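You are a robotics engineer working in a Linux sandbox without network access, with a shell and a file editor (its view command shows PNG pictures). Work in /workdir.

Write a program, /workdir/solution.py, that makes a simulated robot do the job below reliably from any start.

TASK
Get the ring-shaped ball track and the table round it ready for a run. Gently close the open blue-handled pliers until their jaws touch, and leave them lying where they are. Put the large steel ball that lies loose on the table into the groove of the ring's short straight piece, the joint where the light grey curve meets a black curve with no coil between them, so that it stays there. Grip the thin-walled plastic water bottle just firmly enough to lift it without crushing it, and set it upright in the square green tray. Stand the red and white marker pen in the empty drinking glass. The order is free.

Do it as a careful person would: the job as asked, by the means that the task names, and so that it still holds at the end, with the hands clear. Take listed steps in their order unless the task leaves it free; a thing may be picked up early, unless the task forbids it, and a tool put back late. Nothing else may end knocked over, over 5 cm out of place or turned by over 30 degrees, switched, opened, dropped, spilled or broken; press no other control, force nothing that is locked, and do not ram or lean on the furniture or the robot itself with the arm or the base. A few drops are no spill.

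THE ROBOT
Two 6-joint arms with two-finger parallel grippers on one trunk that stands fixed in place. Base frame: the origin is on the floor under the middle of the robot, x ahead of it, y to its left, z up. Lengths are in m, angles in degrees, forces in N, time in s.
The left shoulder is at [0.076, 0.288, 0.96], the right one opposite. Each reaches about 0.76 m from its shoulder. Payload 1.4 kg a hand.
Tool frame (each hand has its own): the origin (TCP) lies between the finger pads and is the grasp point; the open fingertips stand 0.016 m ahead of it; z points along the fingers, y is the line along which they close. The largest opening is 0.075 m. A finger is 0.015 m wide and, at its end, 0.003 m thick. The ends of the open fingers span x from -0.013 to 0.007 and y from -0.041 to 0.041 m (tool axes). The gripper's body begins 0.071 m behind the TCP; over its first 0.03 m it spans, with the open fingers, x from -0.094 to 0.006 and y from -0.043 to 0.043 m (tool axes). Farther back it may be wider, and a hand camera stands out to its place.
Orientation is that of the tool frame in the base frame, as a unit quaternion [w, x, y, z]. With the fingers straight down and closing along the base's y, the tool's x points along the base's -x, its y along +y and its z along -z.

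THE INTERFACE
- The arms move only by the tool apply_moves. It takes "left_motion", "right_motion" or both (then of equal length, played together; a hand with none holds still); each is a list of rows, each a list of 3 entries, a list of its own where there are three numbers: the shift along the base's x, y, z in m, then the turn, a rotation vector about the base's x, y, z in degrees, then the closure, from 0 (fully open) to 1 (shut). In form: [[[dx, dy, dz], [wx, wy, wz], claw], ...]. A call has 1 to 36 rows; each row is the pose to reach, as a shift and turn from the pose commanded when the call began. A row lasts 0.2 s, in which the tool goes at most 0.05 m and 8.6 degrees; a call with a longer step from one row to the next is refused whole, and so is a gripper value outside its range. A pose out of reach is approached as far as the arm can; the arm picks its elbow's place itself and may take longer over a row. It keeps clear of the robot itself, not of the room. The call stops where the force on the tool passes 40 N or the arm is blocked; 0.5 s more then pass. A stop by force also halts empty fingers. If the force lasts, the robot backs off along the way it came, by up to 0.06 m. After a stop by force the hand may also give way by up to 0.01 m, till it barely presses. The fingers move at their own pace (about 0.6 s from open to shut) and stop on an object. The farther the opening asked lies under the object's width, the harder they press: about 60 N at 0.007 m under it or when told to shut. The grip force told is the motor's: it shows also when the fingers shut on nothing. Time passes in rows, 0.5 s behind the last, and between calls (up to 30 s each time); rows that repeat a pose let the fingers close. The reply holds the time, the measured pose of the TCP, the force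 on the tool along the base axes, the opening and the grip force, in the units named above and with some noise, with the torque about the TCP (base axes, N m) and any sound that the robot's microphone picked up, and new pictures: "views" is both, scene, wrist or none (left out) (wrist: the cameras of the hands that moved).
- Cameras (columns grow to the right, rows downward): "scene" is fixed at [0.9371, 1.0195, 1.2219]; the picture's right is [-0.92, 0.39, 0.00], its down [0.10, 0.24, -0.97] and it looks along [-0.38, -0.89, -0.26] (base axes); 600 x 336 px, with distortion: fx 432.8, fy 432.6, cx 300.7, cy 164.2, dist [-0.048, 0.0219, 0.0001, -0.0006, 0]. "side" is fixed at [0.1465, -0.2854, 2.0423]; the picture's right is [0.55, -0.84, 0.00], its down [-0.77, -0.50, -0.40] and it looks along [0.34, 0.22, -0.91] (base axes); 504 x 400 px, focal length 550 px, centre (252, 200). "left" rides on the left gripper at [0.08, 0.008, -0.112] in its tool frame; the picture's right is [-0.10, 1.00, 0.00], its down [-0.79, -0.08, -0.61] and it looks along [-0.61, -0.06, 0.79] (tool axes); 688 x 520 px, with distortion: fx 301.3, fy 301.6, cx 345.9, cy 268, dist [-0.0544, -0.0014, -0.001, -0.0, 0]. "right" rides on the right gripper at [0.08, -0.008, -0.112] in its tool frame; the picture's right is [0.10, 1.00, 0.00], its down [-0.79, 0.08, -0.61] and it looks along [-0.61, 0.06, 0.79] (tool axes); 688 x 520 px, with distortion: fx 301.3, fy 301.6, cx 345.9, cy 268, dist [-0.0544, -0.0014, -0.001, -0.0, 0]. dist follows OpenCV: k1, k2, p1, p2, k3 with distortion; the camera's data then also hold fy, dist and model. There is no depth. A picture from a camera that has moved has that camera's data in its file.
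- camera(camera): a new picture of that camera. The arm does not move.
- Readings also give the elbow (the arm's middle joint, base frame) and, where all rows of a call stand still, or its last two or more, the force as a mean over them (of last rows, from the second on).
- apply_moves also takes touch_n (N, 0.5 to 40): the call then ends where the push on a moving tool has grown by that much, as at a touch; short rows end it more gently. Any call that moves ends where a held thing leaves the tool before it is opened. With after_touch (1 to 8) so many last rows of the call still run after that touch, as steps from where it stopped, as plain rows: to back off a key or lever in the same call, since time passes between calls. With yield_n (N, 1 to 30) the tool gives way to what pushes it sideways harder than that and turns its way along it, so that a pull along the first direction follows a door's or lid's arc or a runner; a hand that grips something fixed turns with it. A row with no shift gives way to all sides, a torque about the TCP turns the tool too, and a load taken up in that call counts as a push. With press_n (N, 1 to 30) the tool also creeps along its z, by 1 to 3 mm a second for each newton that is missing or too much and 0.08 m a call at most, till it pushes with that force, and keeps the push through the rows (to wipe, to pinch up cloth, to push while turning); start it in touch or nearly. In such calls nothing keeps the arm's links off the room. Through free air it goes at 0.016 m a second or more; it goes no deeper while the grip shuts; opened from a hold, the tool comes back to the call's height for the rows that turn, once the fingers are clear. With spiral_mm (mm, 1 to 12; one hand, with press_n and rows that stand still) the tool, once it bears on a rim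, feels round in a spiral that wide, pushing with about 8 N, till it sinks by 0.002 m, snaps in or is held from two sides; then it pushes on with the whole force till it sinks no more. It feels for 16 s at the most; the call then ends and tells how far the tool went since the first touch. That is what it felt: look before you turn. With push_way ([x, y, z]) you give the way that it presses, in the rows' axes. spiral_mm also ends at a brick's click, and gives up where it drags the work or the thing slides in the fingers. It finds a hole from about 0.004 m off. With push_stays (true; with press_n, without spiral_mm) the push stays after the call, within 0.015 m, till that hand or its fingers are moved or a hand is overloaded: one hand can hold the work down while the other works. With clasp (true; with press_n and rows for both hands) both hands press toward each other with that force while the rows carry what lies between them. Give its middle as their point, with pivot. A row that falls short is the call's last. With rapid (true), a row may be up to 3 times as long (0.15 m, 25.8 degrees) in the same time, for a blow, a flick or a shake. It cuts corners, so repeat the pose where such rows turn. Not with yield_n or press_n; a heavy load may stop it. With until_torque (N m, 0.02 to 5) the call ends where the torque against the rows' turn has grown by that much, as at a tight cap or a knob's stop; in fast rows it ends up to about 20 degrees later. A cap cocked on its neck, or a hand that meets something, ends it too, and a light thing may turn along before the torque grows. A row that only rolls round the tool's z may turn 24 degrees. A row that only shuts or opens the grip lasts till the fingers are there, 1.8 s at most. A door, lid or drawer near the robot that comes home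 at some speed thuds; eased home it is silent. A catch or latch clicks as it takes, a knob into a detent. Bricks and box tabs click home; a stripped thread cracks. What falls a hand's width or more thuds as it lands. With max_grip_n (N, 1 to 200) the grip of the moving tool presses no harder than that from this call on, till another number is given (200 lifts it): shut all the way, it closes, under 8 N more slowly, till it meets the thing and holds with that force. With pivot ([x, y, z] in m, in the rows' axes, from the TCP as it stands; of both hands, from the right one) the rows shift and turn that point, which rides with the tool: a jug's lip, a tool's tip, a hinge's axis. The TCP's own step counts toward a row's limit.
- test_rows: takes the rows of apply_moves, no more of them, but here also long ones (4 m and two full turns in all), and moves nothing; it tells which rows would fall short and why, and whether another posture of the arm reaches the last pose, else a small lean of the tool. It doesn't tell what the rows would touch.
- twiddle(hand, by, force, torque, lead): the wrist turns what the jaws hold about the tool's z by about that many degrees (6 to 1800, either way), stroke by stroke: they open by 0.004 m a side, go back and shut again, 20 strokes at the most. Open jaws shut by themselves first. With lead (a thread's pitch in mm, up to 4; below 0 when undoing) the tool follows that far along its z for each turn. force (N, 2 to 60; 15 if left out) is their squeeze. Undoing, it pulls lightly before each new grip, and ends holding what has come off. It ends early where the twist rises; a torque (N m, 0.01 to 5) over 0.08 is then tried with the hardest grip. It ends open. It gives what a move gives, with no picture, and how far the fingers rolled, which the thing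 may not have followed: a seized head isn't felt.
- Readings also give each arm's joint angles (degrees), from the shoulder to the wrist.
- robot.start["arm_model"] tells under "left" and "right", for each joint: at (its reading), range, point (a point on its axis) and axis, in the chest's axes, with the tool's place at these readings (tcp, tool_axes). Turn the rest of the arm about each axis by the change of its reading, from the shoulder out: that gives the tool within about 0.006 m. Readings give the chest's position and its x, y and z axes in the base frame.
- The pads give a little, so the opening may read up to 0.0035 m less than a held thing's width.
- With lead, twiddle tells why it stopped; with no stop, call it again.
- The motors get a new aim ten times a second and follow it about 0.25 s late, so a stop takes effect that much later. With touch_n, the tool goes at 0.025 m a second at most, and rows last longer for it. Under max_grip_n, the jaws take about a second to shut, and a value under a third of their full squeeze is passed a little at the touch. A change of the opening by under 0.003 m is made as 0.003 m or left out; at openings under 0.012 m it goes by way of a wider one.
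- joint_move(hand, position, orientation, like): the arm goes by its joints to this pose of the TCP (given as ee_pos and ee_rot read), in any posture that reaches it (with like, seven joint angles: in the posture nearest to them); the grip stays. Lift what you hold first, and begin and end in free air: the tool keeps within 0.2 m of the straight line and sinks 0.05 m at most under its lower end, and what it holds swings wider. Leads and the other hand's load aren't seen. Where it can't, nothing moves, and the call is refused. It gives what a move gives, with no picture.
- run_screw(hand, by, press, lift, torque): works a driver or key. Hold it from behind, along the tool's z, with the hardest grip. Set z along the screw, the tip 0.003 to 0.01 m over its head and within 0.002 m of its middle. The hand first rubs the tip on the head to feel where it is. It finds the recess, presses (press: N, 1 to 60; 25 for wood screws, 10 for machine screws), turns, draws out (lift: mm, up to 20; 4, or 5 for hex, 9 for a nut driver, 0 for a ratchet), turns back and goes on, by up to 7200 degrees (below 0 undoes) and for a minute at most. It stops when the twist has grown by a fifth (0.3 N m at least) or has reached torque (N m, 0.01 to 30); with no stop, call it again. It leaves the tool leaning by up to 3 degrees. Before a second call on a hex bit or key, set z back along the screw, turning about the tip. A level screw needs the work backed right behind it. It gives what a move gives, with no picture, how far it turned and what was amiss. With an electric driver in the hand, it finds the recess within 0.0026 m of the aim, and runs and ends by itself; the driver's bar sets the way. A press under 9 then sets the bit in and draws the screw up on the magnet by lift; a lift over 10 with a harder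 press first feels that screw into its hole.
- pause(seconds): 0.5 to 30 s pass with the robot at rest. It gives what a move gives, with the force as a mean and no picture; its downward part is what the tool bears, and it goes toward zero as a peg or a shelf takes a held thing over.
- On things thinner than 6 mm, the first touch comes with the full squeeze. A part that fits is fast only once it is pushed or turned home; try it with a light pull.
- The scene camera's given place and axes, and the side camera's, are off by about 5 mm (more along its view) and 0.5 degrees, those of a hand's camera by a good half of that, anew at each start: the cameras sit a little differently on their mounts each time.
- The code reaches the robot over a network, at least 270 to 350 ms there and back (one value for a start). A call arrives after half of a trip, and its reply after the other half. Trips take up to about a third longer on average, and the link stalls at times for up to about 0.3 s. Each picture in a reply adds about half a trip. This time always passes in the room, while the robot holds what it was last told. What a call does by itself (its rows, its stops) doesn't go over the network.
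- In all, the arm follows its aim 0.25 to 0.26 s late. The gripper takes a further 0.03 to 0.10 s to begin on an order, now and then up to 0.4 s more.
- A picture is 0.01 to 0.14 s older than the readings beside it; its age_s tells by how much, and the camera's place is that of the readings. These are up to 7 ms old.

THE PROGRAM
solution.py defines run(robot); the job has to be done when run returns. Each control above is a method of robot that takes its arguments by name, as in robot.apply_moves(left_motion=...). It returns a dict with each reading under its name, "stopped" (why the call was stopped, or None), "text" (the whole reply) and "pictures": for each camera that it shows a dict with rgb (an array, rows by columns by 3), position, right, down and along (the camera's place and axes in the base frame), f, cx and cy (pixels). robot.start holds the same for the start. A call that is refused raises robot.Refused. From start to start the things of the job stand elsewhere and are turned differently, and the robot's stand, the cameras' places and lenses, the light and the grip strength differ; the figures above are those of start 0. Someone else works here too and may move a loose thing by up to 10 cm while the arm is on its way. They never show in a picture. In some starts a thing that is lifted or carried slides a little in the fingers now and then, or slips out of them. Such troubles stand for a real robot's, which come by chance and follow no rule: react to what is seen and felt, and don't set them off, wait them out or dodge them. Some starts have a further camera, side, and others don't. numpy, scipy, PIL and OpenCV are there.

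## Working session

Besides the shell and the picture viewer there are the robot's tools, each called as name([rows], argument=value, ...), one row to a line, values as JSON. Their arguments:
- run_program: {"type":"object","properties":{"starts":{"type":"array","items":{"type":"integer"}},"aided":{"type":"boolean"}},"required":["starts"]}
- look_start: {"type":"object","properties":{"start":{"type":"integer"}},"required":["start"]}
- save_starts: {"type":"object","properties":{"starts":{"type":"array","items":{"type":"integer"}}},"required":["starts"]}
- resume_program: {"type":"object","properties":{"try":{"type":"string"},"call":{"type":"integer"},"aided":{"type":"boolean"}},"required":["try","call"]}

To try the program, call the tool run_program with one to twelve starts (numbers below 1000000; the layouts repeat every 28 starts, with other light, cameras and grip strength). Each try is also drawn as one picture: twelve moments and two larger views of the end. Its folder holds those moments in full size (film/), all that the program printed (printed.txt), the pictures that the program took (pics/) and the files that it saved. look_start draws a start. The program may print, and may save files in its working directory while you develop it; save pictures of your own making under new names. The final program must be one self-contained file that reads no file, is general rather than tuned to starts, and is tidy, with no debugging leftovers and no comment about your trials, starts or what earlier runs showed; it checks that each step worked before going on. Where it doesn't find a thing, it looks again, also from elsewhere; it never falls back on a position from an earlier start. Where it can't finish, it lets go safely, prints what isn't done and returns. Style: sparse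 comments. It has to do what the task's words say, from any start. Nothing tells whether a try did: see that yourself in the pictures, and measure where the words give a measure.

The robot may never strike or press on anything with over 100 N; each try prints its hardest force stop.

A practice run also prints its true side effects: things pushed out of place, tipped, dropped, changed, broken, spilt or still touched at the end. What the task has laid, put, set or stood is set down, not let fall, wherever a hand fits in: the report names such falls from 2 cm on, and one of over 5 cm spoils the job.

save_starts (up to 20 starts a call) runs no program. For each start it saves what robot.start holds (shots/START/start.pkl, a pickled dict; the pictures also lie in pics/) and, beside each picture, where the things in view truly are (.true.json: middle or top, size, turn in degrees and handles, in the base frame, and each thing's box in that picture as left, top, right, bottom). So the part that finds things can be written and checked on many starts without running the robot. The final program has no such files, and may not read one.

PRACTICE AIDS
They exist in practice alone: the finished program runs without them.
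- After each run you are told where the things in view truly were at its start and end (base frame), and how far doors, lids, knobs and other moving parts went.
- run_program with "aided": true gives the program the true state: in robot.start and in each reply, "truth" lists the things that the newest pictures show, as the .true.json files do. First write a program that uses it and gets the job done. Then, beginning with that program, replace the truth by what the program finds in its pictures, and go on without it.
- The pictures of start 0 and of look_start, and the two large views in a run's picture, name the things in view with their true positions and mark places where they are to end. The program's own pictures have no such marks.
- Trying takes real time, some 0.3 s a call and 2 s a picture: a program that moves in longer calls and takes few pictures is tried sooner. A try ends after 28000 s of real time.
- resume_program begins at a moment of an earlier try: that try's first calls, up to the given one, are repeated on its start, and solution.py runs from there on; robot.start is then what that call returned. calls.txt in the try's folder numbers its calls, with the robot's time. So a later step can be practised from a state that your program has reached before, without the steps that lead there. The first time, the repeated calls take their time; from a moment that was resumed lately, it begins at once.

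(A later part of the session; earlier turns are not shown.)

run_program(starts=[115,133,119,130,123,129,128,140], aided=true)

```text
start 115: the program ran to its end; ended at 1114 s after 436 calls; force stops 0; side effects: pin tray was pushed out of place; picture: runs/018_start115/film.png
truly, at the start (base frame, m): pliers handle middle [0.445, -0.044, 0.755], turned to 25.0 degrees (shut 0.0, open 30.0); large steel ball middle [0.569, 0.059, 0.759], turned 5.0 degrees; straight track groove top [0.69, 0.156, 0.791], turned -10.0 degrees; water bottle middle [0.798, -0.12, 0.856], turned 150.0 degrees; pin tray top [0.636, -0.198, 0.752], turned -135.0 degrees; marker pen middle [0.578, -0.11, 0.759], turned -156.0 degrees; rinsing glass middle [0.703, -0.001, 0.796], turned -139.0 degrees; long-nose pliers middle [0.481, -0.014, 0.755], turned -45.0 degrees; speckled track curve middle [0.589, 0.231, 0.787], turned -135.0 degrees; steel ball middle [0.549, 0.341, 0.798], turned -135.0 degrees
truly, at the end (base frame, m): pliers handle middle [0.444, -0.032, 0.755], turned to -0.0 degrees (shut 0.0, open 30.0); large steel ball middle [0.685, 0.156, 0.81], turned 23.0 degrees; straight track groove top [0.69, 0.154, 0.791], turned -9.0 degrees; water bottle middle [0.59, -0.232, 0.858], turned 150.0 degrees; pin tray top [0.591, -0.231, 0.752], turned -122.0 degrees; marker pen middle [0.718, 0.014, 0.828], turned 53.0 degrees; rinsing glass middle [0.703, -0.001, 0.796], turned -139.0 degrees; coil lead middle [0.519, 0.388, 0.796]; lid middle [0.59, -0.232, 0.962], turned 150.0 degrees; steel ball middle [0.549, 0.341, 0.798], turned -135.0 degrees; taped coil middle [0.552, 0.365, 0.789], turned -98.0 degrees; sensor wire middle [0.496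, 0.562, 0.754]; sensor wire middle [0.504, 0.562, 0.755]; sensor wire middle [0.617, 0.344, 0.792]; sensor wire middle [0.616, 0.331, 0.791]; coil lead middle [0.513, 0.582, 0.752]
truly, parts that move: pliers handle turns from 0 (shut) to 30 (open) degrees: 25 at the start, -0 to 25 on the way, -0 at the end; tare button slides from 0 (shut) to 2 (open) mm: -0 at the start, -0 to -0 on the way, -0 at the end; scale power button slides from 0 (shut) to 2 (open) mm: -0 at the start, -0 to -0 on the way, -0 at the end
203 set the bottle in the tray: the bottle does not come to stand in the tray
272    tray_in_place False
272    doubt tray True
278    found again tray
282    tray_in_place False
282    doubt tray False
345    turn_pen True
407 stand the pen in the glass: the right arm stopped in row 5 (right hand): the arm was blocked; the commanded pose is now the measured one
437 all done
stops [(197, 'arm was bloc'), (198, 'arm was bloc'), (199, 'arm was bloc'), (200, 'arm was bloc'), (201, 'arm was bloc'), (202, 'arm was bloc'), (206, 'arm was bloc'), (211, 'arm was bloc'), (406, 'arm was bloc'), (408, 'arm was bloc')]
t 1114.0

start 133: the program ran to its end; ended at 809 s after 314 calls; force stops 0; side effects: none; picture: runs/018_start133/film.png
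truly, at the start (base frame, m): pliers handle middle [0.409, -0.009, 0.755], turned to 25.0 degrees (shut 0.0, open 30.0); large steel ball middle [0.542, 0.092, 0.759], turned -178.0 degrees; straight track groove top [0.655, 0.192, 0.791], turned -10.0 degrees; water bottle middle [0.772, 0.001, 0.856], turned 172.0 degrees; pin tray top [0.601, -0.163, 0.752], turned -135.0 degrees; marker pen middle [0.516, -0.064, 0.759], turned -135.0 degrees; rinsing glass middle [0.631, 0.052, 0.796], turned 21.0 degrees; long-nose pliers middle [0.446, 0.021, 0.755], turned -45.0 degrees; speckled track curve middle [0.554, 0.266, 0.787], turned -135.0 degrees; steel ball middle [0.514, 0.376, 0.798], turned -135.0 degrees; pin tray middle [0.601, -0.163, 0.76], turned -135.0 degrees
truly, at the end (base frame, m): pliers handle middle [0.409, 0.004, 0.755], turned to -0.0 degrees (shut 0.0, open 30.0); large steel ball middle [0.65, 0.189, 0.809], turned -157.0 degrees; straight track groove top [0.654, 0.187, 0.791], turned -9.0 degrees; water bottle middle [0.613, -0.159, 0.858], turned -178.0 degrees; pin tray top [0.601, -0.163, 0.752], turned -135.0 degrees; marker pen middle [0.652, 0.048, 0.828], turned -10.0 degrees; rinsing glass middle [0.631, 0.052, 0.796], turned 21.0 degrees; coil lead middle [0.483, 0.424, 0.796]; steel ball middle [0.514, 0.376, 0.798], turned -135.0 degrees; taped coil middle [0.517, 0.4, 0.789], turned -98.0 degrees; sensor wire middle [0.581, 0.379, 0.792]; sensor wire middle [0.581, 0.366, 0.791]; speckled track curve middle [0.554, 0.266, 0.787], turned -135.0 degrees; sensor wire middle [0.46, 0.597, 0.754]; sensor wire middle [0.468, 0.597, 0.755]; lid middle [0.613, -0.159, 0.962], turned -178.0 degrees
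truly, parts that move: pliers handle turns from 0 (shut) to 30 (open) degrees: 25 at the start, -0 to 25 on the way, -0 at the end; tare button slides from 0 (shut) to 2 (open) mm: -0 at the start, -0 to -0 on the way, -0 at the end; scale power button slides from 0 (shut) to 2 (open) mm: -0 at the start, -0 to -0 on the way, -0 at the end
315 all done
stops []
t 808.8

start 119: the program ran to its end; ended at 802 s after 319 calls; force stops 0; side effects: none; picture: runs/018_start119/film.png
truly, at the start (base frame, m): pliers handle middle [0.374, 0.027, 0.755], turned to 25.0 degrees (shut 0.0, open 30.0); large steel ball middle [0.509, 0.127, 0.759], turned -46.0 degrees; straight track groove top [0.62, 0.227, 0.791], turned -10.0 degrees; water bottle middle [0.778, -0.124, 0.856], turned -119.0 degrees; pin tray top [0.566, -0.127, 0.752], turned -135.0 degrees; marker pen middle [0.491, -0.062, 0.759], turned -156.0 degrees; rinsing glass middle [0.713, 0.027, 0.796], turned -58.0 degrees; pin tray middle [0.566, -0.127, 0.76], turned -135.0 degrees; long-nose pliers middle [0.41, 0.057, 0.755], turned -45.0 degrees; speckled track curve middle [0.518, 0.301, 0.787], turned -135.0 degrees; lid middle [0.778, -0.124, 0.96], turned -119.0 degrees; steel ball middle [0.478, 0.411, 0.798], turned -135.0 degrees
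truly, at the end (base frame, m): pliers handle middle [0.373, 0.038, 0.755], turned to -0.0 degrees (shut 0.0, open 30.0); large steel ball middle [0.614, 0.223, 0.81], turned 44.0 degrees; straight track groove top [0.618, 0.22, 0.791], turned -9.0 degrees; water bottle middle [0.572, -0.125, 0.858], turned -118.0 degrees; pin tray top [0.566, -0.127, 0.752], turned -135.0 degrees; marker pen middle [0.733, 0.025, 0.827], turned -15.0 degrees; rinsing glass middle [0.713, 0.027, 0.796], turned -58.0 degrees; coil lead middle [0.448, 0.459, 0.796]; steel ball middle [0.478, 0.411, 0.798], turned -135.0 degrees; taped coil middle [0.482, 0.435, 0.789], turned -98.0 degrees; sensor wire middle [0.545, 0.402, 0.791]; sensor wire middle [0.546, 0.414, 0.792]; speckled track curve middle [0.518, 0.301, 0.787], turned -135.0 degrees; lid middle [0.572, -0.125, 0.962], turned -118.0 degrees; sensor wire middle [0.425, 0.632, 0.754]; sensor wire middle [0.433, 0.632, 0.755]
truly, parts that move: pliers handle turns from 0 (shut) to 30 (open) degrees: 25 at the start, -0 to 25 on the way, -0 at the end; tare button slides from 0 (shut) to 2 (open) mm: -0 at the start, -0 to -0 on the way, -0 at the end; scale power button slides from 0 (shut) to 2 (open) mm: -0 at the start, -0 to -0 on the way, -0 at the end
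320 all done
stops []
t 802.1

start 130: the program ran to its end; ended at 870 s after 332 calls; force stops 0; side effects: none; picture: runs/018_start130/film.png
truly, at the start (base frame, m): pliers handle middle [0.409, -0.009, 0.755], turned to 25.0 degrees (shut 0.0, open 30.0); large steel ball middle [0.554, 0.071, 0.759], turned 120.0 degrees; straight track groove top [0.655, 0.192, 0.791], turned -10.0 degrees; water bottle middle [0.739, -0.131, 0.856], turned 170.0 degrees; pin tray top [0.601, -0.163, 0.752], turned -135.0 degrees; marker pen middle [0.577, -0.061, 0.759], turned 44.0 degrees; rinsing glass middle [0.776, -0.006, 0.796], turned 155.0 degrees; long-nose pliers middle [0.446, 0.022, 0.755], turned -45.0 degrees; speckled track curve middle [0.554, 0.266, 0.787], turned -135.0 degrees; pin tray middle [0.601, -0.163, 0.76], turned -135.0 degrees; steel ball middle [0.513, 0.376, 0.798], turned -135.0 degrees
truly, at the end (base frame, m): pliers handle middle [0.409, 0.004, 0.755], turned to -0.0 degrees (shut 0.0, open 30.0); large steel ball middle [0.651, 0.19, 0.809], turned 135.0 degrees; straight track groove top [0.654, 0.188, 0.791], turned -9.0 degrees; water bottle middle [0.603, -0.164, 0.858], turned 170.0 degrees; pin tray top [0.601, -0.163, 0.752], turned -135.0 degrees; marker pen middle [0.577, -0.061, 0.759], turned 44.0 degrees; rinsing glass middle [0.776, -0.006, 0.796], turned 155.0 degrees; coil lead middle [0.483, 0.424, 0.796]; steel ball middle [0.513, 0.376, 0.798], turned -135.0 degrees; taped coil middle [0.517, 0.4, 0.789], turned -98.0 degrees; sensor wire middle [0.581, 0.379, 0.792]; sensor wire middle [0.581, 0.366, 0.791]; speckled track curve middle [0.554, 0.266, 0.787], turned -135.0 degrees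; lid middle [0.603, -0.164, 0.962], turned 170.0 degrees; sensor wire middle [0.46, 0.597, 0.754]; sensor wire middle [0.468, 0.597, 0.755]
truly, parts that move: pliers handle turns from 0 (shut) to 30 (open) degrees: 25 at the start, -0 to 25 on the way, -0 at the end; tare button slides from 0 (shut) to 2 (open) mm: -0 at the start, -0 to -0 on the way, -0 at the end; scale power button slides from 0 (shut) to 2 (open) mm: -0 at the start, -0 to -0 on the way, -0 at the end
260 stand the pen in the glass: no way to bring the pen to the glass
285 stand the pen in the glass: no way to bring the pen to the glass
309 stand the pen in the glass: no way to bring the pen to the glass
333 not done: stand the pen in the glass
stops []
t 870.0

start 123: the program ran to its end; ended at 841 s after 332 calls; force stops 0; side effects: none; picture: runs/018_start123/film.png
truly, at the start (base frame, m): pliers handle middle [0.409, -0.009, 0.755], turned to 25.0 degrees (shut 0.0, open 30.0); large steel ball middle [0.555, 0.078, 0.759], turned 83.0 degrees; straight track groove top [0.655, 0.192, 0.791], turned -10.0 degrees; water bottle middle [0.766, -0.149, 0.856], turned 95.0 degrees; pin tray top [0.601, -0.163, 0.752], turned -135.0 degrees; marker pen middle [0.506, -0.107, 0.759], turned 44.0 degrees; rinsing glass middle [0.769, 0.001, 0.796], turned 33.0 degrees; coil lead middle [0.483, 0.424, 0.796]; steel ball middle [0.514, 0.376, 0.798], turned -135.0 degrees; taped coil middle [0.517, 0.4, 0.789], turned -98.0 degrees; speckled track curve middle [0.554, 0.266, 0.787], turned -135.0 degrees; long-nose pliers middle [0.446, 0.021, 0.755], turned -45.0 degrees; sensor wire middle [0.581, 0.366, 0.791]; sensor wire middle [0.581, 0.379, 0.792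]; jumper wire middle [0.656, 0.385, 0.796]; sensor wire middle [0.46, 0.597, 0.754]
truly, at the end (base frame, m): pliers handle middle [0.409, 0.003, 0.755], turned to 0.0 degrees (shut 0.0, open 30.0); large steel ball middle [0.65, 0.19, 0.809], turned 103.0 degrees; straight track groove top [0.654, 0.188, 0.791], turned -10.0 degrees; water bottle middle [0.604, -0.159, 0.858], turned 94.0 degrees; pin tray top [0.601, -0.162, 0.752], turned -135.0 degrees; marker pen middle [0.771, 0.002, 0.829], turned -45.0 degrees; rinsing glass middle [0.769, 0.001, 0.796], turned 33.0 degrees; coil lead middle [0.483, 0.424, 0.796]; taped coil middle [0.517, 0.4, 0.789], turned -98.0 degrees; sensor wire middle [0.581, 0.379, 0.792]; sensor wire middle [0.581, 0.366, 0.791]; speckled track curve middle [0.554, 0.266, 0.787], turned -135.0 degrees; sensor wire middle [0.46, 0.597, 0.754]; sensor wire middle [0.468, 0.597, 0.755]; lid middle [0.604, -0.159, 0.962], turned 94.0 degrees; coil lead middle [0.489, 0.61, 0.754]
truly, parts that move: pliers handle turns from 0 (shut) to 30 (open) degrees: 25 at the start, -0 to 25 on the way, 0 at the end; tare button slides from 0 (shut) to 2 (open) mm: -0 at the start, -0 to -0 on the way, -0 at the end; scale power button slides from 0 (shut) to 2 (open) mm: -0 at the start, -0 to -0 on the way, -0 at the end
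333 all done
stops []
t 841.3

start 129: the program ran to its end; ended at 777 s after 307 calls; force stops 0; side effects: none; picture: runs/018_start129/film.png
truly, at the start (base frame, m): pliers handle middle [0.409, -0.009, 0.755], turned to 25.0 degrees (shut 0.0, open 30.0); large steel ball middle [0.544, 0.095, 0.759], turned -75.0 degrees; straight track groove top [0.655, 0.192, 0.791], turned -10.0 degrees; water bottle middle [0.81, -0.175, 0.856], turned 51.0 degrees; pin tray top [0.601, -0.163, 0.752], turned -135.0 degrees; marker pen middle [0.59, -0.044, 0.759], turned -42.0 degrees; rinsing glass middle [0.727, 0.006, 0.796], turned 103.0 degrees; pin tray middle [0.601, -0.163, 0.76], turned -135.0 degrees; long-nose pliers middle [0.446, 0.021, 0.755], turned -45.0 degrees; speckled track curve middle [0.554, 0.266, 0.787], turned -135.0 degrees; lid middle [0.81, -0.175, 0.96], turned 51.0 degrees
truly, at the end (base frame, m): pliers handle middle [0.409, 0.002, 0.755], turned to -0.0 degrees (shut 0.0, open 30.0); large steel ball middle [0.652, 0.191, 0.809], turned -51.0 degrees; straight track groove top [0.655, 0.19, 0.791], turned -9.0 degrees; water bottle middle [0.607, -0.162, 0.858], turned 51.0 degrees; pin tray top [0.601, -0.163, 0.752], turned -135.0 degrees; marker pen middle [0.729, 0.008, 0.829], turned 34.0 degrees; rinsing glass middle [0.727, 0.006, 0.796], turned 103.0 degrees; coil lead middle [0.483, 0.424, 0.796]; taped coil middle [0.517, 0.4, 0.789], turned -98.0 degrees; speckled track curve middle [0.554, 0.266, 0.787], turned -135.0 degrees; sensor wire middle [0.46, 0.597, 0.754]; sensor wire middle [0.468, 0.597, 0.755]; lid middle [0.607, -0.162, 0.962], turned 51.0 degrees; coil lead middle [0.489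, 0.61, 0.754]; coil lead middle [0.478, 0.617, 0.752]; charcoal track curve middle [0.596, 0.519, 0.783], turned -135.0 degrees
truly, parts that move: pliers handle turns from 0 (shut) to 30 (open) degrees: 25 at the start, -0 to 25 on the way, -0 at the end; tare button slides from 0 (shut) to 2 (open) mm: -0 at the start, -0 to -0 on the way, -0 at the end; scale power button slides from 0 (shut) to 2 (open) mm: -0 at the start, -0 to -0 on the way, -0 at the end
308 all done
stops []
t 777.1

start 128: the program ran to its end; ended at 784 s after 304 calls; force stops 0; side effects: none; picture: runs/018_start128/film.png
truly, at the start (base frame, m): pliers handle middle [0.374, 0.027, 0.755], turned to 25.0 degrees (shut 0.0, open 30.0); large steel ball middle [0.532, 0.122, 0.759], turned -52.0 degrees; straight track groove top [0.62, 0.227, 0.791], turned -10.0 degrees; water bottle middle [0.754, 0.022, 0.856], turned 172.0 degrees; pin tray top [0.566, -0.127, 0.752], turned -135.0 degrees; marker pen middle [0.465, -0.059, 0.759], turned 28.0 degrees; rinsing glass middle [0.573, 0.06, 0.796], turned -127.0 degrees; pin tray middle [0.566, -0.127, 0.76], turned -135.0 degrees; long-nose pliers middle [0.41, 0.057, 0.755], turned -45.0 degrees; speckled track curve middle [0.518, 0.301, 0.787], turned -135.0 degrees; steel ball middle [0.478, 0.411, 0.798], turned -135.0 degrees
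truly, at the end (base frame, m): pliers handle middle [0.373, 0.038, 0.755], turned to -0.0 degrees (shut 0.0, open 30.0); large steel ball middle [0.612, 0.226, 0.81], turned -18.0 degrees; straight track groove top [0.619, 0.224, 0.791], turned -9.0 degrees; water bottle middle [0.573, -0.137, 0.858], turned 152.0 degrees; pin tray top [0.566, -0.127, 0.752], turned -135.0 degrees; marker pen middle [0.594, 0.054, 0.828], turned 162.0 degrees; rinsing glass middle [0.573, 0.06, 0.796], turned -127.0 degrees; coil lead middle [0.448, 0.459, 0.796]; steel ball middle [0.478, 0.411, 0.798], turned -135.0 degrees; taped coil middle [0.482, 0.435, 0.789], turned -98.0 degrees; sensor wire middle [0.545, 0.402, 0.791]; sensor wire middle [0.546, 0.414, 0.792]; speckled track curve middle [0.518, 0.301, 0.787], turned -135.0 degrees; lid middle [0.573, -0.137, 0.962], turned 152.0 degrees; sensor wire middle [0.425, 0.632, 0.754]; sensor wire middle [0.433, 0.632, 0.755]
truly, parts that move: pliers handle turns from 0 (shut) to 30 (open) degrees: 25 at the start, -0 to 25 on the way, -0 at the end; tare button slides from 0 (shut) to 2 (open) mm: -0 at the start, -0 to -0 on the way, -0 at the end; scale power button slides from 0 (shut) to 2 (open) mm: -0 at the start, -0 to -0 on the way, -0 at the end
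305 all done
stops []
t 784.2

start 140: the program ran to its end; ended at 1047 s after 395 calls; force stops 0; side effects: none; picture: runs/018_start140/film.png
truly, at the start (base frame, m): pliers handle middle [0.409, -0.009, 0.755], turned to 25.0 degrees (shut 0.0, open 30.0); large steel ball middle [0.569, 0.082, 0.759], turned 27.0 degrees; straight track groove top [0.655, 0.192, 0.791], turned -10.0 degrees; water bottle middle [0.74, -0.22, 0.856], turned -77.0 degrees; pin tray top [0.601, -0.163, 0.752], turned -135.0 degrees; marker pen middle [0.638, -0.028, 0.759], turned 108.0 degrees; rinsing glass middle [0.769, 0.03, 0.796], turned -38.0 degrees; steel ball middle [0.514, 0.376, 0.798], turned -135.0 degrees; coil lead middle [0.483, 0.424, 0.796]; taped coil middle [0.517, 0.4, 0.789], turned -98.0 degrees; speckled track curve middle [0.554, 0.266, 0.787], turned -135.0 degrees; sensor wire middle [0.581, 0.366, 0.791]; sensor wire middle [0.581, 0.379, 0.792]; pin tray middle [0.601, -0.163, 0.76], turned -135.0 degrees; jumper wire middle [0.656, 0.385, 0.796]; jumper wire middle [0.669, 0.368, 0.799]
truly, at the end (base frame, m): pliers handle middle [0.408, 0.003, 0.755], turned to -0.0 degrees (shut 0.0, open 30.0); large steel ball middle [0.653, 0.191, 0.809], turned 48.0 degrees; straight track groove top [0.654, 0.189, 0.791], turned -10.0 degrees; water bottle middle [0.6, -0.163, 0.858], turned -78.0 degrees; pin tray top [0.601, -0.163, 0.752], turned -135.0 degrees; marker pen middle [0.767, 0.024, 0.829], turned -4.0 degrees; rinsing glass middle [0.769, 0.03, 0.796], turned -37.0 degrees; coil lead middle [0.483, 0.424, 0.796]; steel ball middle [0.514, 0.376, 0.798], turned -135.0 degrees; taped coil middle [0.517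, 0.4, 0.789], turned -98.0 degrees; sensor wire middle [0.581, 0.379, 0.792]; sensor wire middle [0.581, 0.366, 0.791]; speckled track curve middle [0.554, 0.266, 0.787], turned -135.0 degrees; sensor wire middle [0.46, 0.597, 0.754]; lid middle [0.6, -0.163, 0.962], turned -78.0 degrees; sensor wire middle [0.468, 0.597, 0.755]
truly, parts that move: pliers handle turns from 0 (shut) to 30 (open) degrees: 25 at the start, -0 to 25 on the way, -0 at the end; tare button slides from 0 (shut) to 2 (open) mm: -0 at the start, -0 to -0 on the way, -0 at the end; scale power button slides from 0 (shut) to 2 (open) mm: -0 at the start, -0 to -0 on the way, -0 at the end
181    doubt bottle True
181 set the bottle in the tray: no bottle at the known place
302    turn_pen True
396 all done
stops []
t 1047.0
```

```bash
cd /workdir; ls; wc -l src/*.py; ls dev; ls -d */ | head -50
```

```text
dev
pics
runs
shots
solution.py
src
start0
  159 src/a_kin.py
  286 src/b_cal.py
  287 src/c_see.py
   95 src/d_solids.py
  325 src/e_arm.py
  209 src/f_job.py
  337 src/g_tasks.py
 1698 total
005_start0.cal
005_start0.cal2
005_start0.gt
005_start0.things
005_start1.cal
005_start1.cal2
005_start1.gt
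005_start1.things
006_start0.cal2
006_start0.free
006_start0.things
008_start11.cal2
008_start11.free
008_start11.things
008_start16.cal2
008_start16.free
008_start16.things
008_start17.cal2
008_start17.free
008_start17.things
008_start18.cal2
008_start18.free
008_start18.things
008_start2.cal2
008_start2.free
008_start2.things
008_start21.cal2
008_start21.free
008_start21.things
008_start3.cal2
008_start3.free
008_start5.cal2
008_start5.free
008_start5.things
008_start6.cal2
008_start6.free
008_start6.things
008_start7.cal2
008_start7.free
008_start7.things
009_start3.free
011_start1.cal2
011_start1.things
012.loc
build.sh
calls.py
core0.py
ed.py
gauge.py
guard.py
k0.py
kinfit.py
leads.py
lib.py
lib0.py
mock.py
mock0.py
mont.py
notes.py
rec.py
restore.py
sfm.py
summ.py
t_block.py
t_cal.py
t_conf.py
t_elbow.py
t_free.py
t_lid.py
t_model.py
t_obj.py
t_pen.py
t_ring.py
t_ring2.py
t_see.py
t_survey.py
t_tip.py
truth.py
x1.py
x2.py
x3.py
x4.py
x5.py
x6.py
x7.py
y1.py
y2.py
y3.py
y4.py
y5.py
z1.py
dev/
pics/
runs/
shots/
src/
start0/
```

```bash
cd /workdir; cat src/a_kin.py src/b_cal.py
```

```text
"""Closes the pliers, seats the ball, stands the pen in the glass and sets the bottle in the tray."""
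from collections import Counter
from contextlib import suppress
from dataclasses import dataclass
from itertools import combinations, product

import cv2
import numpy as np
from scipy.sparse.csgraph import dijkstra
from scipy.spatial import Delaunay
from scipy.spatial.transform import Rotation

HANDS = ("left", "right")
SIDE = {"left": 1.0, "right": -1.0}
UP = np.array([0.0, 0.0, 1.0])

# Shapes of the things, in metres.
BALL_RADIUS = 0.009
PEN_RADIUS, PEN_HALF = 0.009, 0.068
GLASS_RADIUS, GLASS_TOP, GLASS_FLOOR = 0.039, 0.092, 0.011
BOTTLE_RADIUS, BOTTLE_TOP, LID_RADIUS, LID_HEIGHT = 0.032, 0.216, 0.014, 0.206
TRAY_HALF, TRAY_TOP = 0.05, 0.02
# One handle of the shut pliers, from the pivot.
HANDLE = np.array([[-0.0185, 0.0104], [-0.0240, 0.0135], [-0.0326, 0.0179], [-0.0410, 0.0214], [-0.0494, 0.0244],
                   [-0.0574, 0.0262], [-0.0654, 0.0272], [-0.0730, 0.0269], [-0.0805, 0.0258], [-0.0873, 0.0243],
                   [-0.0920, 0.0232]])
STRAIGHT, CURVE_RADIUS, GROOVE_HEIGHT = 0.04, 0.15, 0.051
# Corners of the track's cross-section: inward from the groove, height, and the side that is solid.
TRACK_CORNERS = [(-0.033, 0.0, 1), (-0.033, 0.041, 1), (-0.01, 0.063, -1), (0.0095, 0.054, -1), (0.0235, 0.0385, -1),
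                 (0.0235, 0.0, -1)]


class Failed(Exception):
    """A step did not work out."""


class NoWay(Failed):
    """No clear way was found for a step."""


class Blocked(Failed):
    """The arm stayed too far from its command, which the robot then gave up."""


def unit(v):
    return v / np.maximum(np.linalg.norm(v, axis=-1, keepdims=True), 1e-12)


def norm(v):
    return np.linalg.norm(v, axis=-1)


def turn(axis, degrees):
    a = np.radians(np.asarray(degrees, float))
    i, j = (axis + 1) % 3, (axis + 2) % 3
    m = np.zeros(a.shape + (3, 3))
    m[..., axis, axis] = 1
    m[..., i, i] = m[..., j, j] = np.cos(a)
    m[..., j, i] = np.sin(a)
    m[..., i, j] = -np.sin(a)
    return m


def level(degrees):
    return turn(2, degrees)[..., 0]


def bearing(v):
    return np.degrees(np.arctan2(v[..., 1], v[..., 0]))


def inverted(m):
    return np.swapaxes(m, -1, -2)


def rotvec(m):
    return Rotation.from_matrix(m).as_rotvec()


def rotmat(v):
    return Rotation.from_rotvec(v).as_matrix()


def grid(*axes):
    return np.array(list(product(*axes)), float)


def circle(radius, count=24):
    return radius * level(np.arange(count) * 360 / count)[:, :2]


# ---------------------------------------------------------------- kinematics

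# Joints, in degrees: yaw, shoulder, elbow, wrist pitch, wrist swing, roll.
LOWER = np.array([-148.0, -88, 13.8, -88, -88, -118])
UPPER = np.array([148.0, 118, 175, 88, 88, 118])
UPPER_ARM = np.array([0, 0, 0.264])
FOREARM = np.array([0.245, 0, 0.06])
WRIST = np.array([0, 0, -0.074])
TOOL = np.array([0.044, 0, 0.1663])
SHOULDER = np.array([0.02, 0, 0])
FINGERS_DOWN = np.diag([-1.0, 1, -1])


def arm_base(hand):
    return np.array([0.06, 0.3 * SIDE[hand], 0.96])


def from_reading(hand, r):
    s = SIDE[hand]
    return np.array([-s * r[0], r[1], r[3], r[4], s * (r[5] - 90), s * r[6]])


def to_reading(hand, q):
    s = SIDE[hand]
    return [float(a) for a in (-s * q[0], q[1], 0, q[2], q[3], 90 + s * q[4], s * q[5])]


def links(hand, q):
    """Origin and axes of the upper arm, forearm, wrist and tool."""
    yaw, shoulder, elbow, pitch, swing, roll = np.moveaxis(np.asarray(q, float), -1, 0)
    base = turn(2, yaw)
    r1 = base @ turn(1, shoulder)
    r2 = base @ turn(1, shoulder + elbow - 90)
    r3 = base @ turn(1, shoulder + elbow + pitch - 180)
    r4 = r3 @ turn(0, swing) @ turn(2, roll) @ FINGERS_DOWN
    p1 = arm_base(hand) + base @ SHOULDER
    p2 = p1 + r1 @ UPPER_ARM
    p3 = p2 + r2 @ FOREARM
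    return (p1, r1), (p2, r2), (p3, r3), (p3 + r3 @ WRIST + r4 @ TOOL, r4)


def forward(hand, q):
    return links(hand, q)[3]


def inverse(hand, p, r):
    """Elbow-up joint angles for tool poses; NaN where out of reach."""
    w = p - r @ TOOL - arm_base(hand)
    yaw = bearing(w)
    m = turn(2, -yaw) @ r @ FINGERS_DOWN
    lean = np.arctan2(m[..., 0, 2], m[..., 2, 2])
    lean = np.where(lean > np.pi / 2, lean - 2 * np.pi, lean)
    swing = -np.arcsin(np.clip(m[..., 1, 2], -1, 1))
    roll = np.arctan2(m[..., 1, 0], m[..., 1, 1])
    out = norm(w[..., :2]) - SHOULDER[0] - WRIST[2] * np.sin(lean)
    up = w[..., 2] - WRIST[2] * np.cos(lean)
    a, b = norm(UPPER_ARM), norm(FOREARM)
    cosine = (out**2 + up**2 - a * a - b * b) / (2 * a * b)
    bend = np.arccos(np.where(np.abs(cosine) <= 1, cosine, np.nan))
    shoulder = np.arctan2(out, up) - np.arctan2(b * np.sin(bend), a + b * np.cos(bend))
    elbow = bend + np.arctan2(FOREARM[2], FOREARM[0])
    rest = np.stack([shoulder, elbow, lean + np.pi - shoulder - elbow, swing, roll], -1)
    return np.concatenate([yaw[..., None], np.degrees(rest)], -1)


def tool_axes(heading, tilt, roll=0.0, swing=0.0):
    """Fingers tilted from straight down toward the heading."""
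    return turn(2, heading) @ turn(1, -np.asarray(tilt)) @ turn(0, swing) @ turn(2, roll) @ FINGERS_DOWN


# ---------------------------------------------------------------- cameras and calibration

CAMERA_AT = {h: np.array([0.08, 0.008 * SIDE[h], -0.1112]) for h in HANDS}
FINGERTIPS = np.array([[0.0056, -0.0395, 0.0153], [0.0056, 0.0395, 0.0153]])
# Errors of an arm: joint offsets (degrees), the camera mount's turn (degrees) and shift (mm), the give of
# shoulder, elbow and wrist under their own weight (degrees per N m), and the tool's shift at WORK_POSE (mm).
ARM_USUAL = np.r_[np.zeros(12), 0.03, 0.08, 0.25, np.zeros(3)]
ARM_SPREAD = np.array([0.6, 0.6, 0.8, 3.5, 2.0, 3.5, 0.3, 0.3, 0.3, 3.0, 3.0, 3.0, 0.03, 0.08, 0.15, 6.0, 6.0, 6.0])
WORK_POSE = np.array([15.0, 50, 85, 30, 0, 0])
POSTURE_SPREAD = np.r_[0.2, 0.2, 0.2, 0.4, 0.4, 0.4, np.full(9, 1e-4), 1.5, 1.5, 1.5]
PICTURE_SPREAD = np.array([0.0015] * 3 + [0.0004] * 3)


def joint_error(errors, q):
    shoulder, elbow, pitch = np.moveaxis(np.radians(q[..., 1:4]), -1, 0)
    on_wrist = 1.3 * np.sin(shoulder + elbow + pitch) * np.cos(np.radians(q[..., 4]))
    on_elbow = on_wrist + 4.4 * np.sin(shoulder + elbow - 0.24)
    on_shoulder = on_elbow + 7.8 * np.sin(shoulder)
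    error = np.broadcast_to(errors[:6], q.shape).copy()
    error[..., 1:4] += errors[12:15] * np.stack([on_shoulder, on_elbow, on_wrist], -1)
    return error


def mirrored(hand, q):
    return np.asarray(q, float) * [-SIDE[hand], 1, 1, 1, -SIDE[hand], -SIDE[hand]]


def base_shift(hand, errors):
    q = mirrored(hand, WORK_POSE)
    return errors[15:] / 1000 + forward(hand, q)[0] - forward(hand, q + joint_error(errors, q))[0]


def true_pose(hand, errors, q):
    p, r = forward(hand, q + joint_error(errors, q))
    return p + base_shift(hand, errors), r


class View:
    """A hand camera's picture with the pose it was taken from."""

    def __init__(self, hand, picture, reading, in_front=()):
        self.hand = hand
        self.rgb = np.ascontiguousarray(picture["rgb"])
        self.size = self.rgb.shape[1::-1]
        self.focal = np.array([picture["f"], picture.get("fy", picture["f"])])
        self.centre = np.array([picture["cx"], picture["cy"]])
        self.dist = np.array(picture.get("dist", np.zeros(5)), float)
        self.joints = from_reading(hand, reading[hand + "_joint angles"])
        self.gap = reading[hand + "_finger_gap"]
        read_axes = rotmat(rotvec(np.stack([picture[k] for k in ("right", "down", "along")], 1)))
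        self.mount = forward(hand, self.joints)[1].T @ read_axes
        self.in_front = in_front
        self.cache = {}
        self.place(ARM_USUAL)

    def place(self, errors):
        self.errors = errors
        self.at, self.axes = self.pose_with(errors)

    def pose_with(self, errors):
        p, r = true_pose(self.hand, errors, self.joints)
        return p + r @ (CAMERA_AT[self.hand] + errors[9:12] / 1000), r @ rotmat(np.radians(errors[6:9])) @ self.mount

    def pixels_on_tool(self, errors, points):
        p, r = true_pose(self.hand, errors, self.joints)
        at, axes = self.pose_with(errors)
        return self.pixels((p + points @ r.T - at) @ axes)

    def pixels(self, local):
        depth = np.maximum(local[..., 2], 1e-4)
        x, y = local[..., 0] / depth, local[..., 1] / depth
        k1, k2, p1, p2, k3 = self.dist
        r2 = np.minimum(x * x + y * y, 3.2)
        gain = 1 + r2 * (k1 + r2 * (k2 + r2 * k3))
        u = x * gain + 2 * p1 * x * y + p2 * (r2 + 2 * x * x)
        v = y * gain + 2 * p2 * x * y + p1 * (r2 + 2 * y * y)
        pixels = np.stack([u, v], -1) * self.focal + self.centre
        return np.where((x * x + y * y < 3.2)[..., None], pixels, -999.0)

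    def project(self, points):
        return self.pixels((points - self.at) @ self.axes)

    def local_rays(self, pixels):
        matrix = np.array([[self.focal[0], 0, self.centre[0]], [0, self.focal[1], self.centre[1]], [0, 0, 1]])
        flat = cv2.undistortPoints(np.asarray(pixels, float).reshape(-1, 1, 2), matrix, self.dist)[:, 0]
        return unit(np.c_[flat, np.ones(len(flat))])

    def layer(self, make):
        if make not in self.cache:
            self.cache[make] = make(self)
        return self.cache[make]


def hand_parts(gap):
    """Corner points, in the tool frame, of convex pieces that cover what a hand's camera sees of it."""
    profile = np.array([[0.007, 0.016, 0.003], [-0.009, 0.016, 0.003], [0.007, -0.056, 0.028],
                        [-0.05, -0.056, 0.028], [-0.088, -0.056, 0.006], [0.007, -0.066, 0.028]])
    parts = [grid([-0.094, 0.006], [-0.05, 0.05], [-0.062, -0.1])]
    for side in (-1, 1):
        parts.append(np.array([[x, side * (gap / 2 + k * t), z] for x, z, t in profile for k in (0, 1)]))
        parts.append(grid([-0.09, 0.007], [side * (gap / 2 + 0.028), 0], [-0.057, -0.07]))
    return parts


def unhidden(view):
    """1 where the picture is clear of the robot and what it holds."""
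    mask = np.ones(view.size[::-1], np.uint8)
    for part in hand_parts(view.gap):
        pixels = view.pixels_on_tool(view.errors, part)
        cv2.fillConvexPoly(mask, cv2.convexHull(pixels[pixels[:, 0] > -900].round().astype(np.int32)), 0)
    for ball in view.in_front:
        local = (ball[:3] - view.at) @ view.axes
        rim = view.pixels(local + ball[3] * circle(1, 8) @ np.linalg.svd(local[None])[2][1:])
        if (rim[:, 0] > -900).sum() > 2:
            cv2.fillConvexPoly(mask, cv2.convexHull(rim[rim[:, 0] > -900].round().astype(np.int32)), 0)
    return cv2.erode(mask, np.ones((7, 7), np.uint8))


def find_fingertips(views):
    """Pixels of the two open fingertips: the hand is what stays dark in all its pictures."""
    steady = np.percentile([v.rgb.max(2) for v in views], 70, axis=0).astype(np.float32)
    tips = []
    for guess in views[0].pixels_on_tool(ARM_USUAL, FINGERTIPS):
        x, y = np.round(guess).astype(int) - [32, 30]
        patch = cv2.resize(steady[y:y + 72, x:x + 64], None, fx=4, fy=4, interpolation=cv2.INTER_CUBIC)
        dark = patch < (np.percentile(patch[-24:], 10) + np.median(patch[:100])) / 2
        count, labels = cv2.connectedComponents(dark.astype(np.uint8))
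        at_foot = np.bincount(labels[-1], minlength=count + 1)[1:]
        rows, columns = np.nonzero(labels == at_foot.argmax() + 1)
        if len(rows) < 500 or rows.min() < 3:
            return None
        top = rows <= np.sort(rows)[40] + 16
        tips.append(np.array([columns[top].mean(), rows[top].mean()]) / 4 - 0.375 + [x, y])
    return np.array(tips)


def features(view):
    grey = cv2.GaussianBlur(cv2.cvtColor(view.rgb, cv2.COLOR_RGB2GRAY), (0, 0), 0.7)
    grey = cv2.createCLAHE(3, (6, 6)).apply(grey)
    sift = cv2.SIFT_create(2500, 3, 0.02, 10, 1.6, True)
    points, codes = sift.detectAndCompute(grey, cv2.erode(unhidden(view), np.ones((13, 13), np.uint8)))
    if len(points) < 8:
        return np.zeros((0, 3)), np.zeros((0, 128), np.float32)
    return view.local_rays([p.pt for p in points]), np.sqrt(codes / codes.sum(1, keepdims=True))


def match(a, b, gate):
    """Rays to the same spots in two views, sought within gate radians of the epipolar plane."""
    (rays_a, codes_a), (rays_b, codes_b) = a.layer(features), b.layer(features)
    if min(len(rays_a), len(rays_b)) < 8 or norm(b.at - a.at) < 0.02:
        return rays_a[:0], rays_b[:0]
    base = unit(b.at - a.at)
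    da, db = (rays_a @ a.axes.T).astype(np.float32), (rays_b @ b.axes.T).astype(np.float32)
    likeness = codes_a @ codes_b.T
    likeness[np.abs(unit(np.cross(base, da)).astype(np.float32) @ db.T) > gate] = 0
    likeness[(da @ base)[:, None] < (db @ base)[None] - gate] = 0
    rows, best = np.arange(len(da)), likeness.argmax(1)
    first = likeness[rows, best]
    mutual = first >= likeness.max(0)[best]
    likeness[rows, best] = 0
    keep = mutual & (first > 0.9) & (1 - first < 0.6 * (1 - likeness.max(1)))
    return rays_a[keep], rays_b[best[keep]]


def epipolar_misses(a, b, rays_a, rays_b):
    """Misses in pixels, and their slopes by the turn and shift of both cameras."""
    da, db, base = rays_a @ a.axes.T, rays_b @ b.axes.T, b.at - a.at
    across_a, across_b, normal = np.cross(db, base), np.cross(base, da), np.cross(da, db)
    size = np.maximum(np.hypot(norm(across_a), norm(across_b)), 0.2 * norm(base))[:, None]
    miss, on_a, on_b = (normal @ base)[:, None] / size, (da @ base)[:, None], (db @ base)[:, None]
    stretch = 2 * base - on_a * da - on_b * db
    slope = np.c_[np.cross(da, across_a), -normal, np.cross(db, across_b), normal]
    slope -= miss / size * np.c_[on_a * across_b, -stretch, -on_b * across_a, stretch]
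    return a.focal[0] * miss[:, 0], a.focal[0] * slope / size


def crossing_heights(a, b, rays_a, rays_b):
    """Heights at which matched rays cross, with the same slopes, and how sure each height is."""
    def heights(move):
        da, db = rays_a @ (rotmat(move[:3]) @ a.axes).T, rays_b @ (rotmat(move[6:9]) @ b.axes).T
        at, normal = a.at + move[3:6], np.cross(da, db)
        depth = np.sum(np.cross(b.at + move[9:] - at, db) * normal, 1) / (norm(normal) ** 2 + 1e-9)
        return at[2] + da[:, 2] * depth

    height = heights(np.zeros(12))
    slope = np.stack([(heights(step) - height) / 1e-5 for step in np.eye(12) * 1e-5], 1)
    return height, slope, 0.4 / a.focal[0] * norm(slope[:, [0, 1, 2, 6, 7, 8]]) + 0.0003


def pose_slope(view):
    """How the camera turns and shifts with each of its arm's errors."""
    at, axes = view.pose_with(view.errors)
    poses = [view.pose_with(view.errors + step) for step in np.eye(len(ARM_USUAL)) * 0.01]
    return np.array([np.r_[rotvec(r @ axes.T), p - at] for p, r in poses]).T / 0.01


def fingertip_misses(view, tips):
    def miss(errors):
        return (view.pixels_on_tool(errors, FINGERTIPS) - tips).ravel() / 0.4

    now = miss(view.errors)
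    return now, np.stack([(miss(view.errors + step) - now) / 0.01 for step in np.eye(len(ARM_USUAL)) * 0.01], 1)


def robust(miss, slope):
    weight = 1 / (1 + miss * miss)
    return miss * weight, slope * weight[:, None]


def newton_step(terms):
    miss, slope = (np.concatenate(part) for part in zip(*terms))
    return -np.linalg.solve(slope.T @ slope, slope.T @ miss)


class Calibration:
    """The arms' errors and the table's height that make the survey pictures agree."""

    def __init__(self, views):
        self.views = views
        size = len(ARM_USUAL)
        usual = np.r_[ARM_USUAL, ARM_USUAL, np.zeros(6 * len(views) + 1)]
        spread = np.r_[ARM_SPREAD, ARM_SPREAD, np.tile(PICTURE_SPREAD, len(views)), 1e3]
        self._apply(usual)
        own = [[view for view in views if view.hand == hand] for hand in HANDS]
        tips = [find_fingertips(group) for group in own]
        x = usual
        for fine, gate, scales in ((False, 0.25, np.geomspace(30, 1, 18)), (True, 0.008, np.geomspace(2, 0.8, 8))):
            pairs = [(i, j, *match(views[i], views[j], gate)) for i, j in combinations(range(len(views)), 2)]
            pairs = [pair for pair in pairs if len(pair[2]) >= 6]
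            if fine:
                x[-1] = self._table_level(pairs)
            for scale in scales:
                slopes = np.zeros((len(views), 6, len(x)))
                for k, view in enumerate(views):
                    slopes[k, :, size * HANDS.index(view.hand) + np.arange(size)] = pose_slope(view).T
                    slopes[k, :, 2 * size + 6 * k + np.arange(6)] = np.eye(6)
                terms = [((x - usual) / spread, np.diag(1 / spread))]
                for i, j, rays_a, rays_b in pairs:
                    both = np.r_[slopes[i], slopes[j]]
                    miss, slope = epipolar_misses(views[i], views[j], rays_a, rays_b)
                    terms.append(robust(miss / scale, slope @ both / scale))
                    if fine:
                        height, slope, doubt = crossing_heights(views[i], views[j], rays_a, rays_b)
                        slope = slope @ both - np.eye(len(x))[-1]
                        weight = (np.abs(miss) < 1.2) / (2 * scale * doubt)
                        terms.append(robust((height - x[-1]) * weight, slope * weight[:, None]))
                for n in range(2):
                    if tips[n] is not None:
                        miss, slope = fingertip_misses(own[n][0], tips[n])
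                        terms.append((miss, np.pad(slope, ((0, 0), (n * size, len(x) - (n + 1) * size)))))
                x = x + newton_step(terms)
                self._apply(x)
        self._table_level(pairs)
        self.table = x[-1]

    def _apply(self, x):
        size = len(ARM_USUAL)
        self.errors = dict(zip(HANDS, x[:2 * size].reshape(2, size)))
        for view, own in zip(self.views, x[2 * size:-1].reshape(-1, 6)):
            view.place(self.errors[view.hand])
            view.axes, view.at = rotmat(own[:3]) @ view.axes, view.at + own[3:]

    def _table_level(self, pairs):
        levels = np.arange(0.6, 0.9, 0.0005)
        votes = np.zeros(len(levels))
        for i, j, *rays in pairs:
            height, _, doubt = crossing_heights(self.views[i], self.views[j], *rays)
            good = (np.abs(epipolar_misses(self.views[i], self.views[j], *rays)[0]) < 0.8) & (doubt < 0.004)
            votes += np.exp(-0.5 * ((height[good] - levels[:, None]) / 0.002) ** 2).sum(1)
        self.support = votes.max()
        return levels[votes.argmax()]

    def locate(self, view):
        """Refits the arm's errors, for this picture's posture, to what the picture shares with the survey."""
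        usual = self.errors[view.hand]
        view.place(usual)
        pairs = [(other, *match(view, other, 0.03)) for other in self.views]
        for scale in np.geomspace(5, 0.8, 9):
            miss, slope = (np.concatenate(part) for part in zip(*(epipolar_misses(view, *pair) for pair in pairs)))
            prior = (view.errors - usual) / POSTURE_SPREAD, np.diag(1 / POSTURE_SPREAD)
            view.place(view.errors + newton_step([prior, robust(miss / scale, slope[:, :6] @ pose_slope(view) / scale)]))
        view.support = np.sum(np.abs(miss) < 1)
        if view.support < 40:
            view.place(usual)
```

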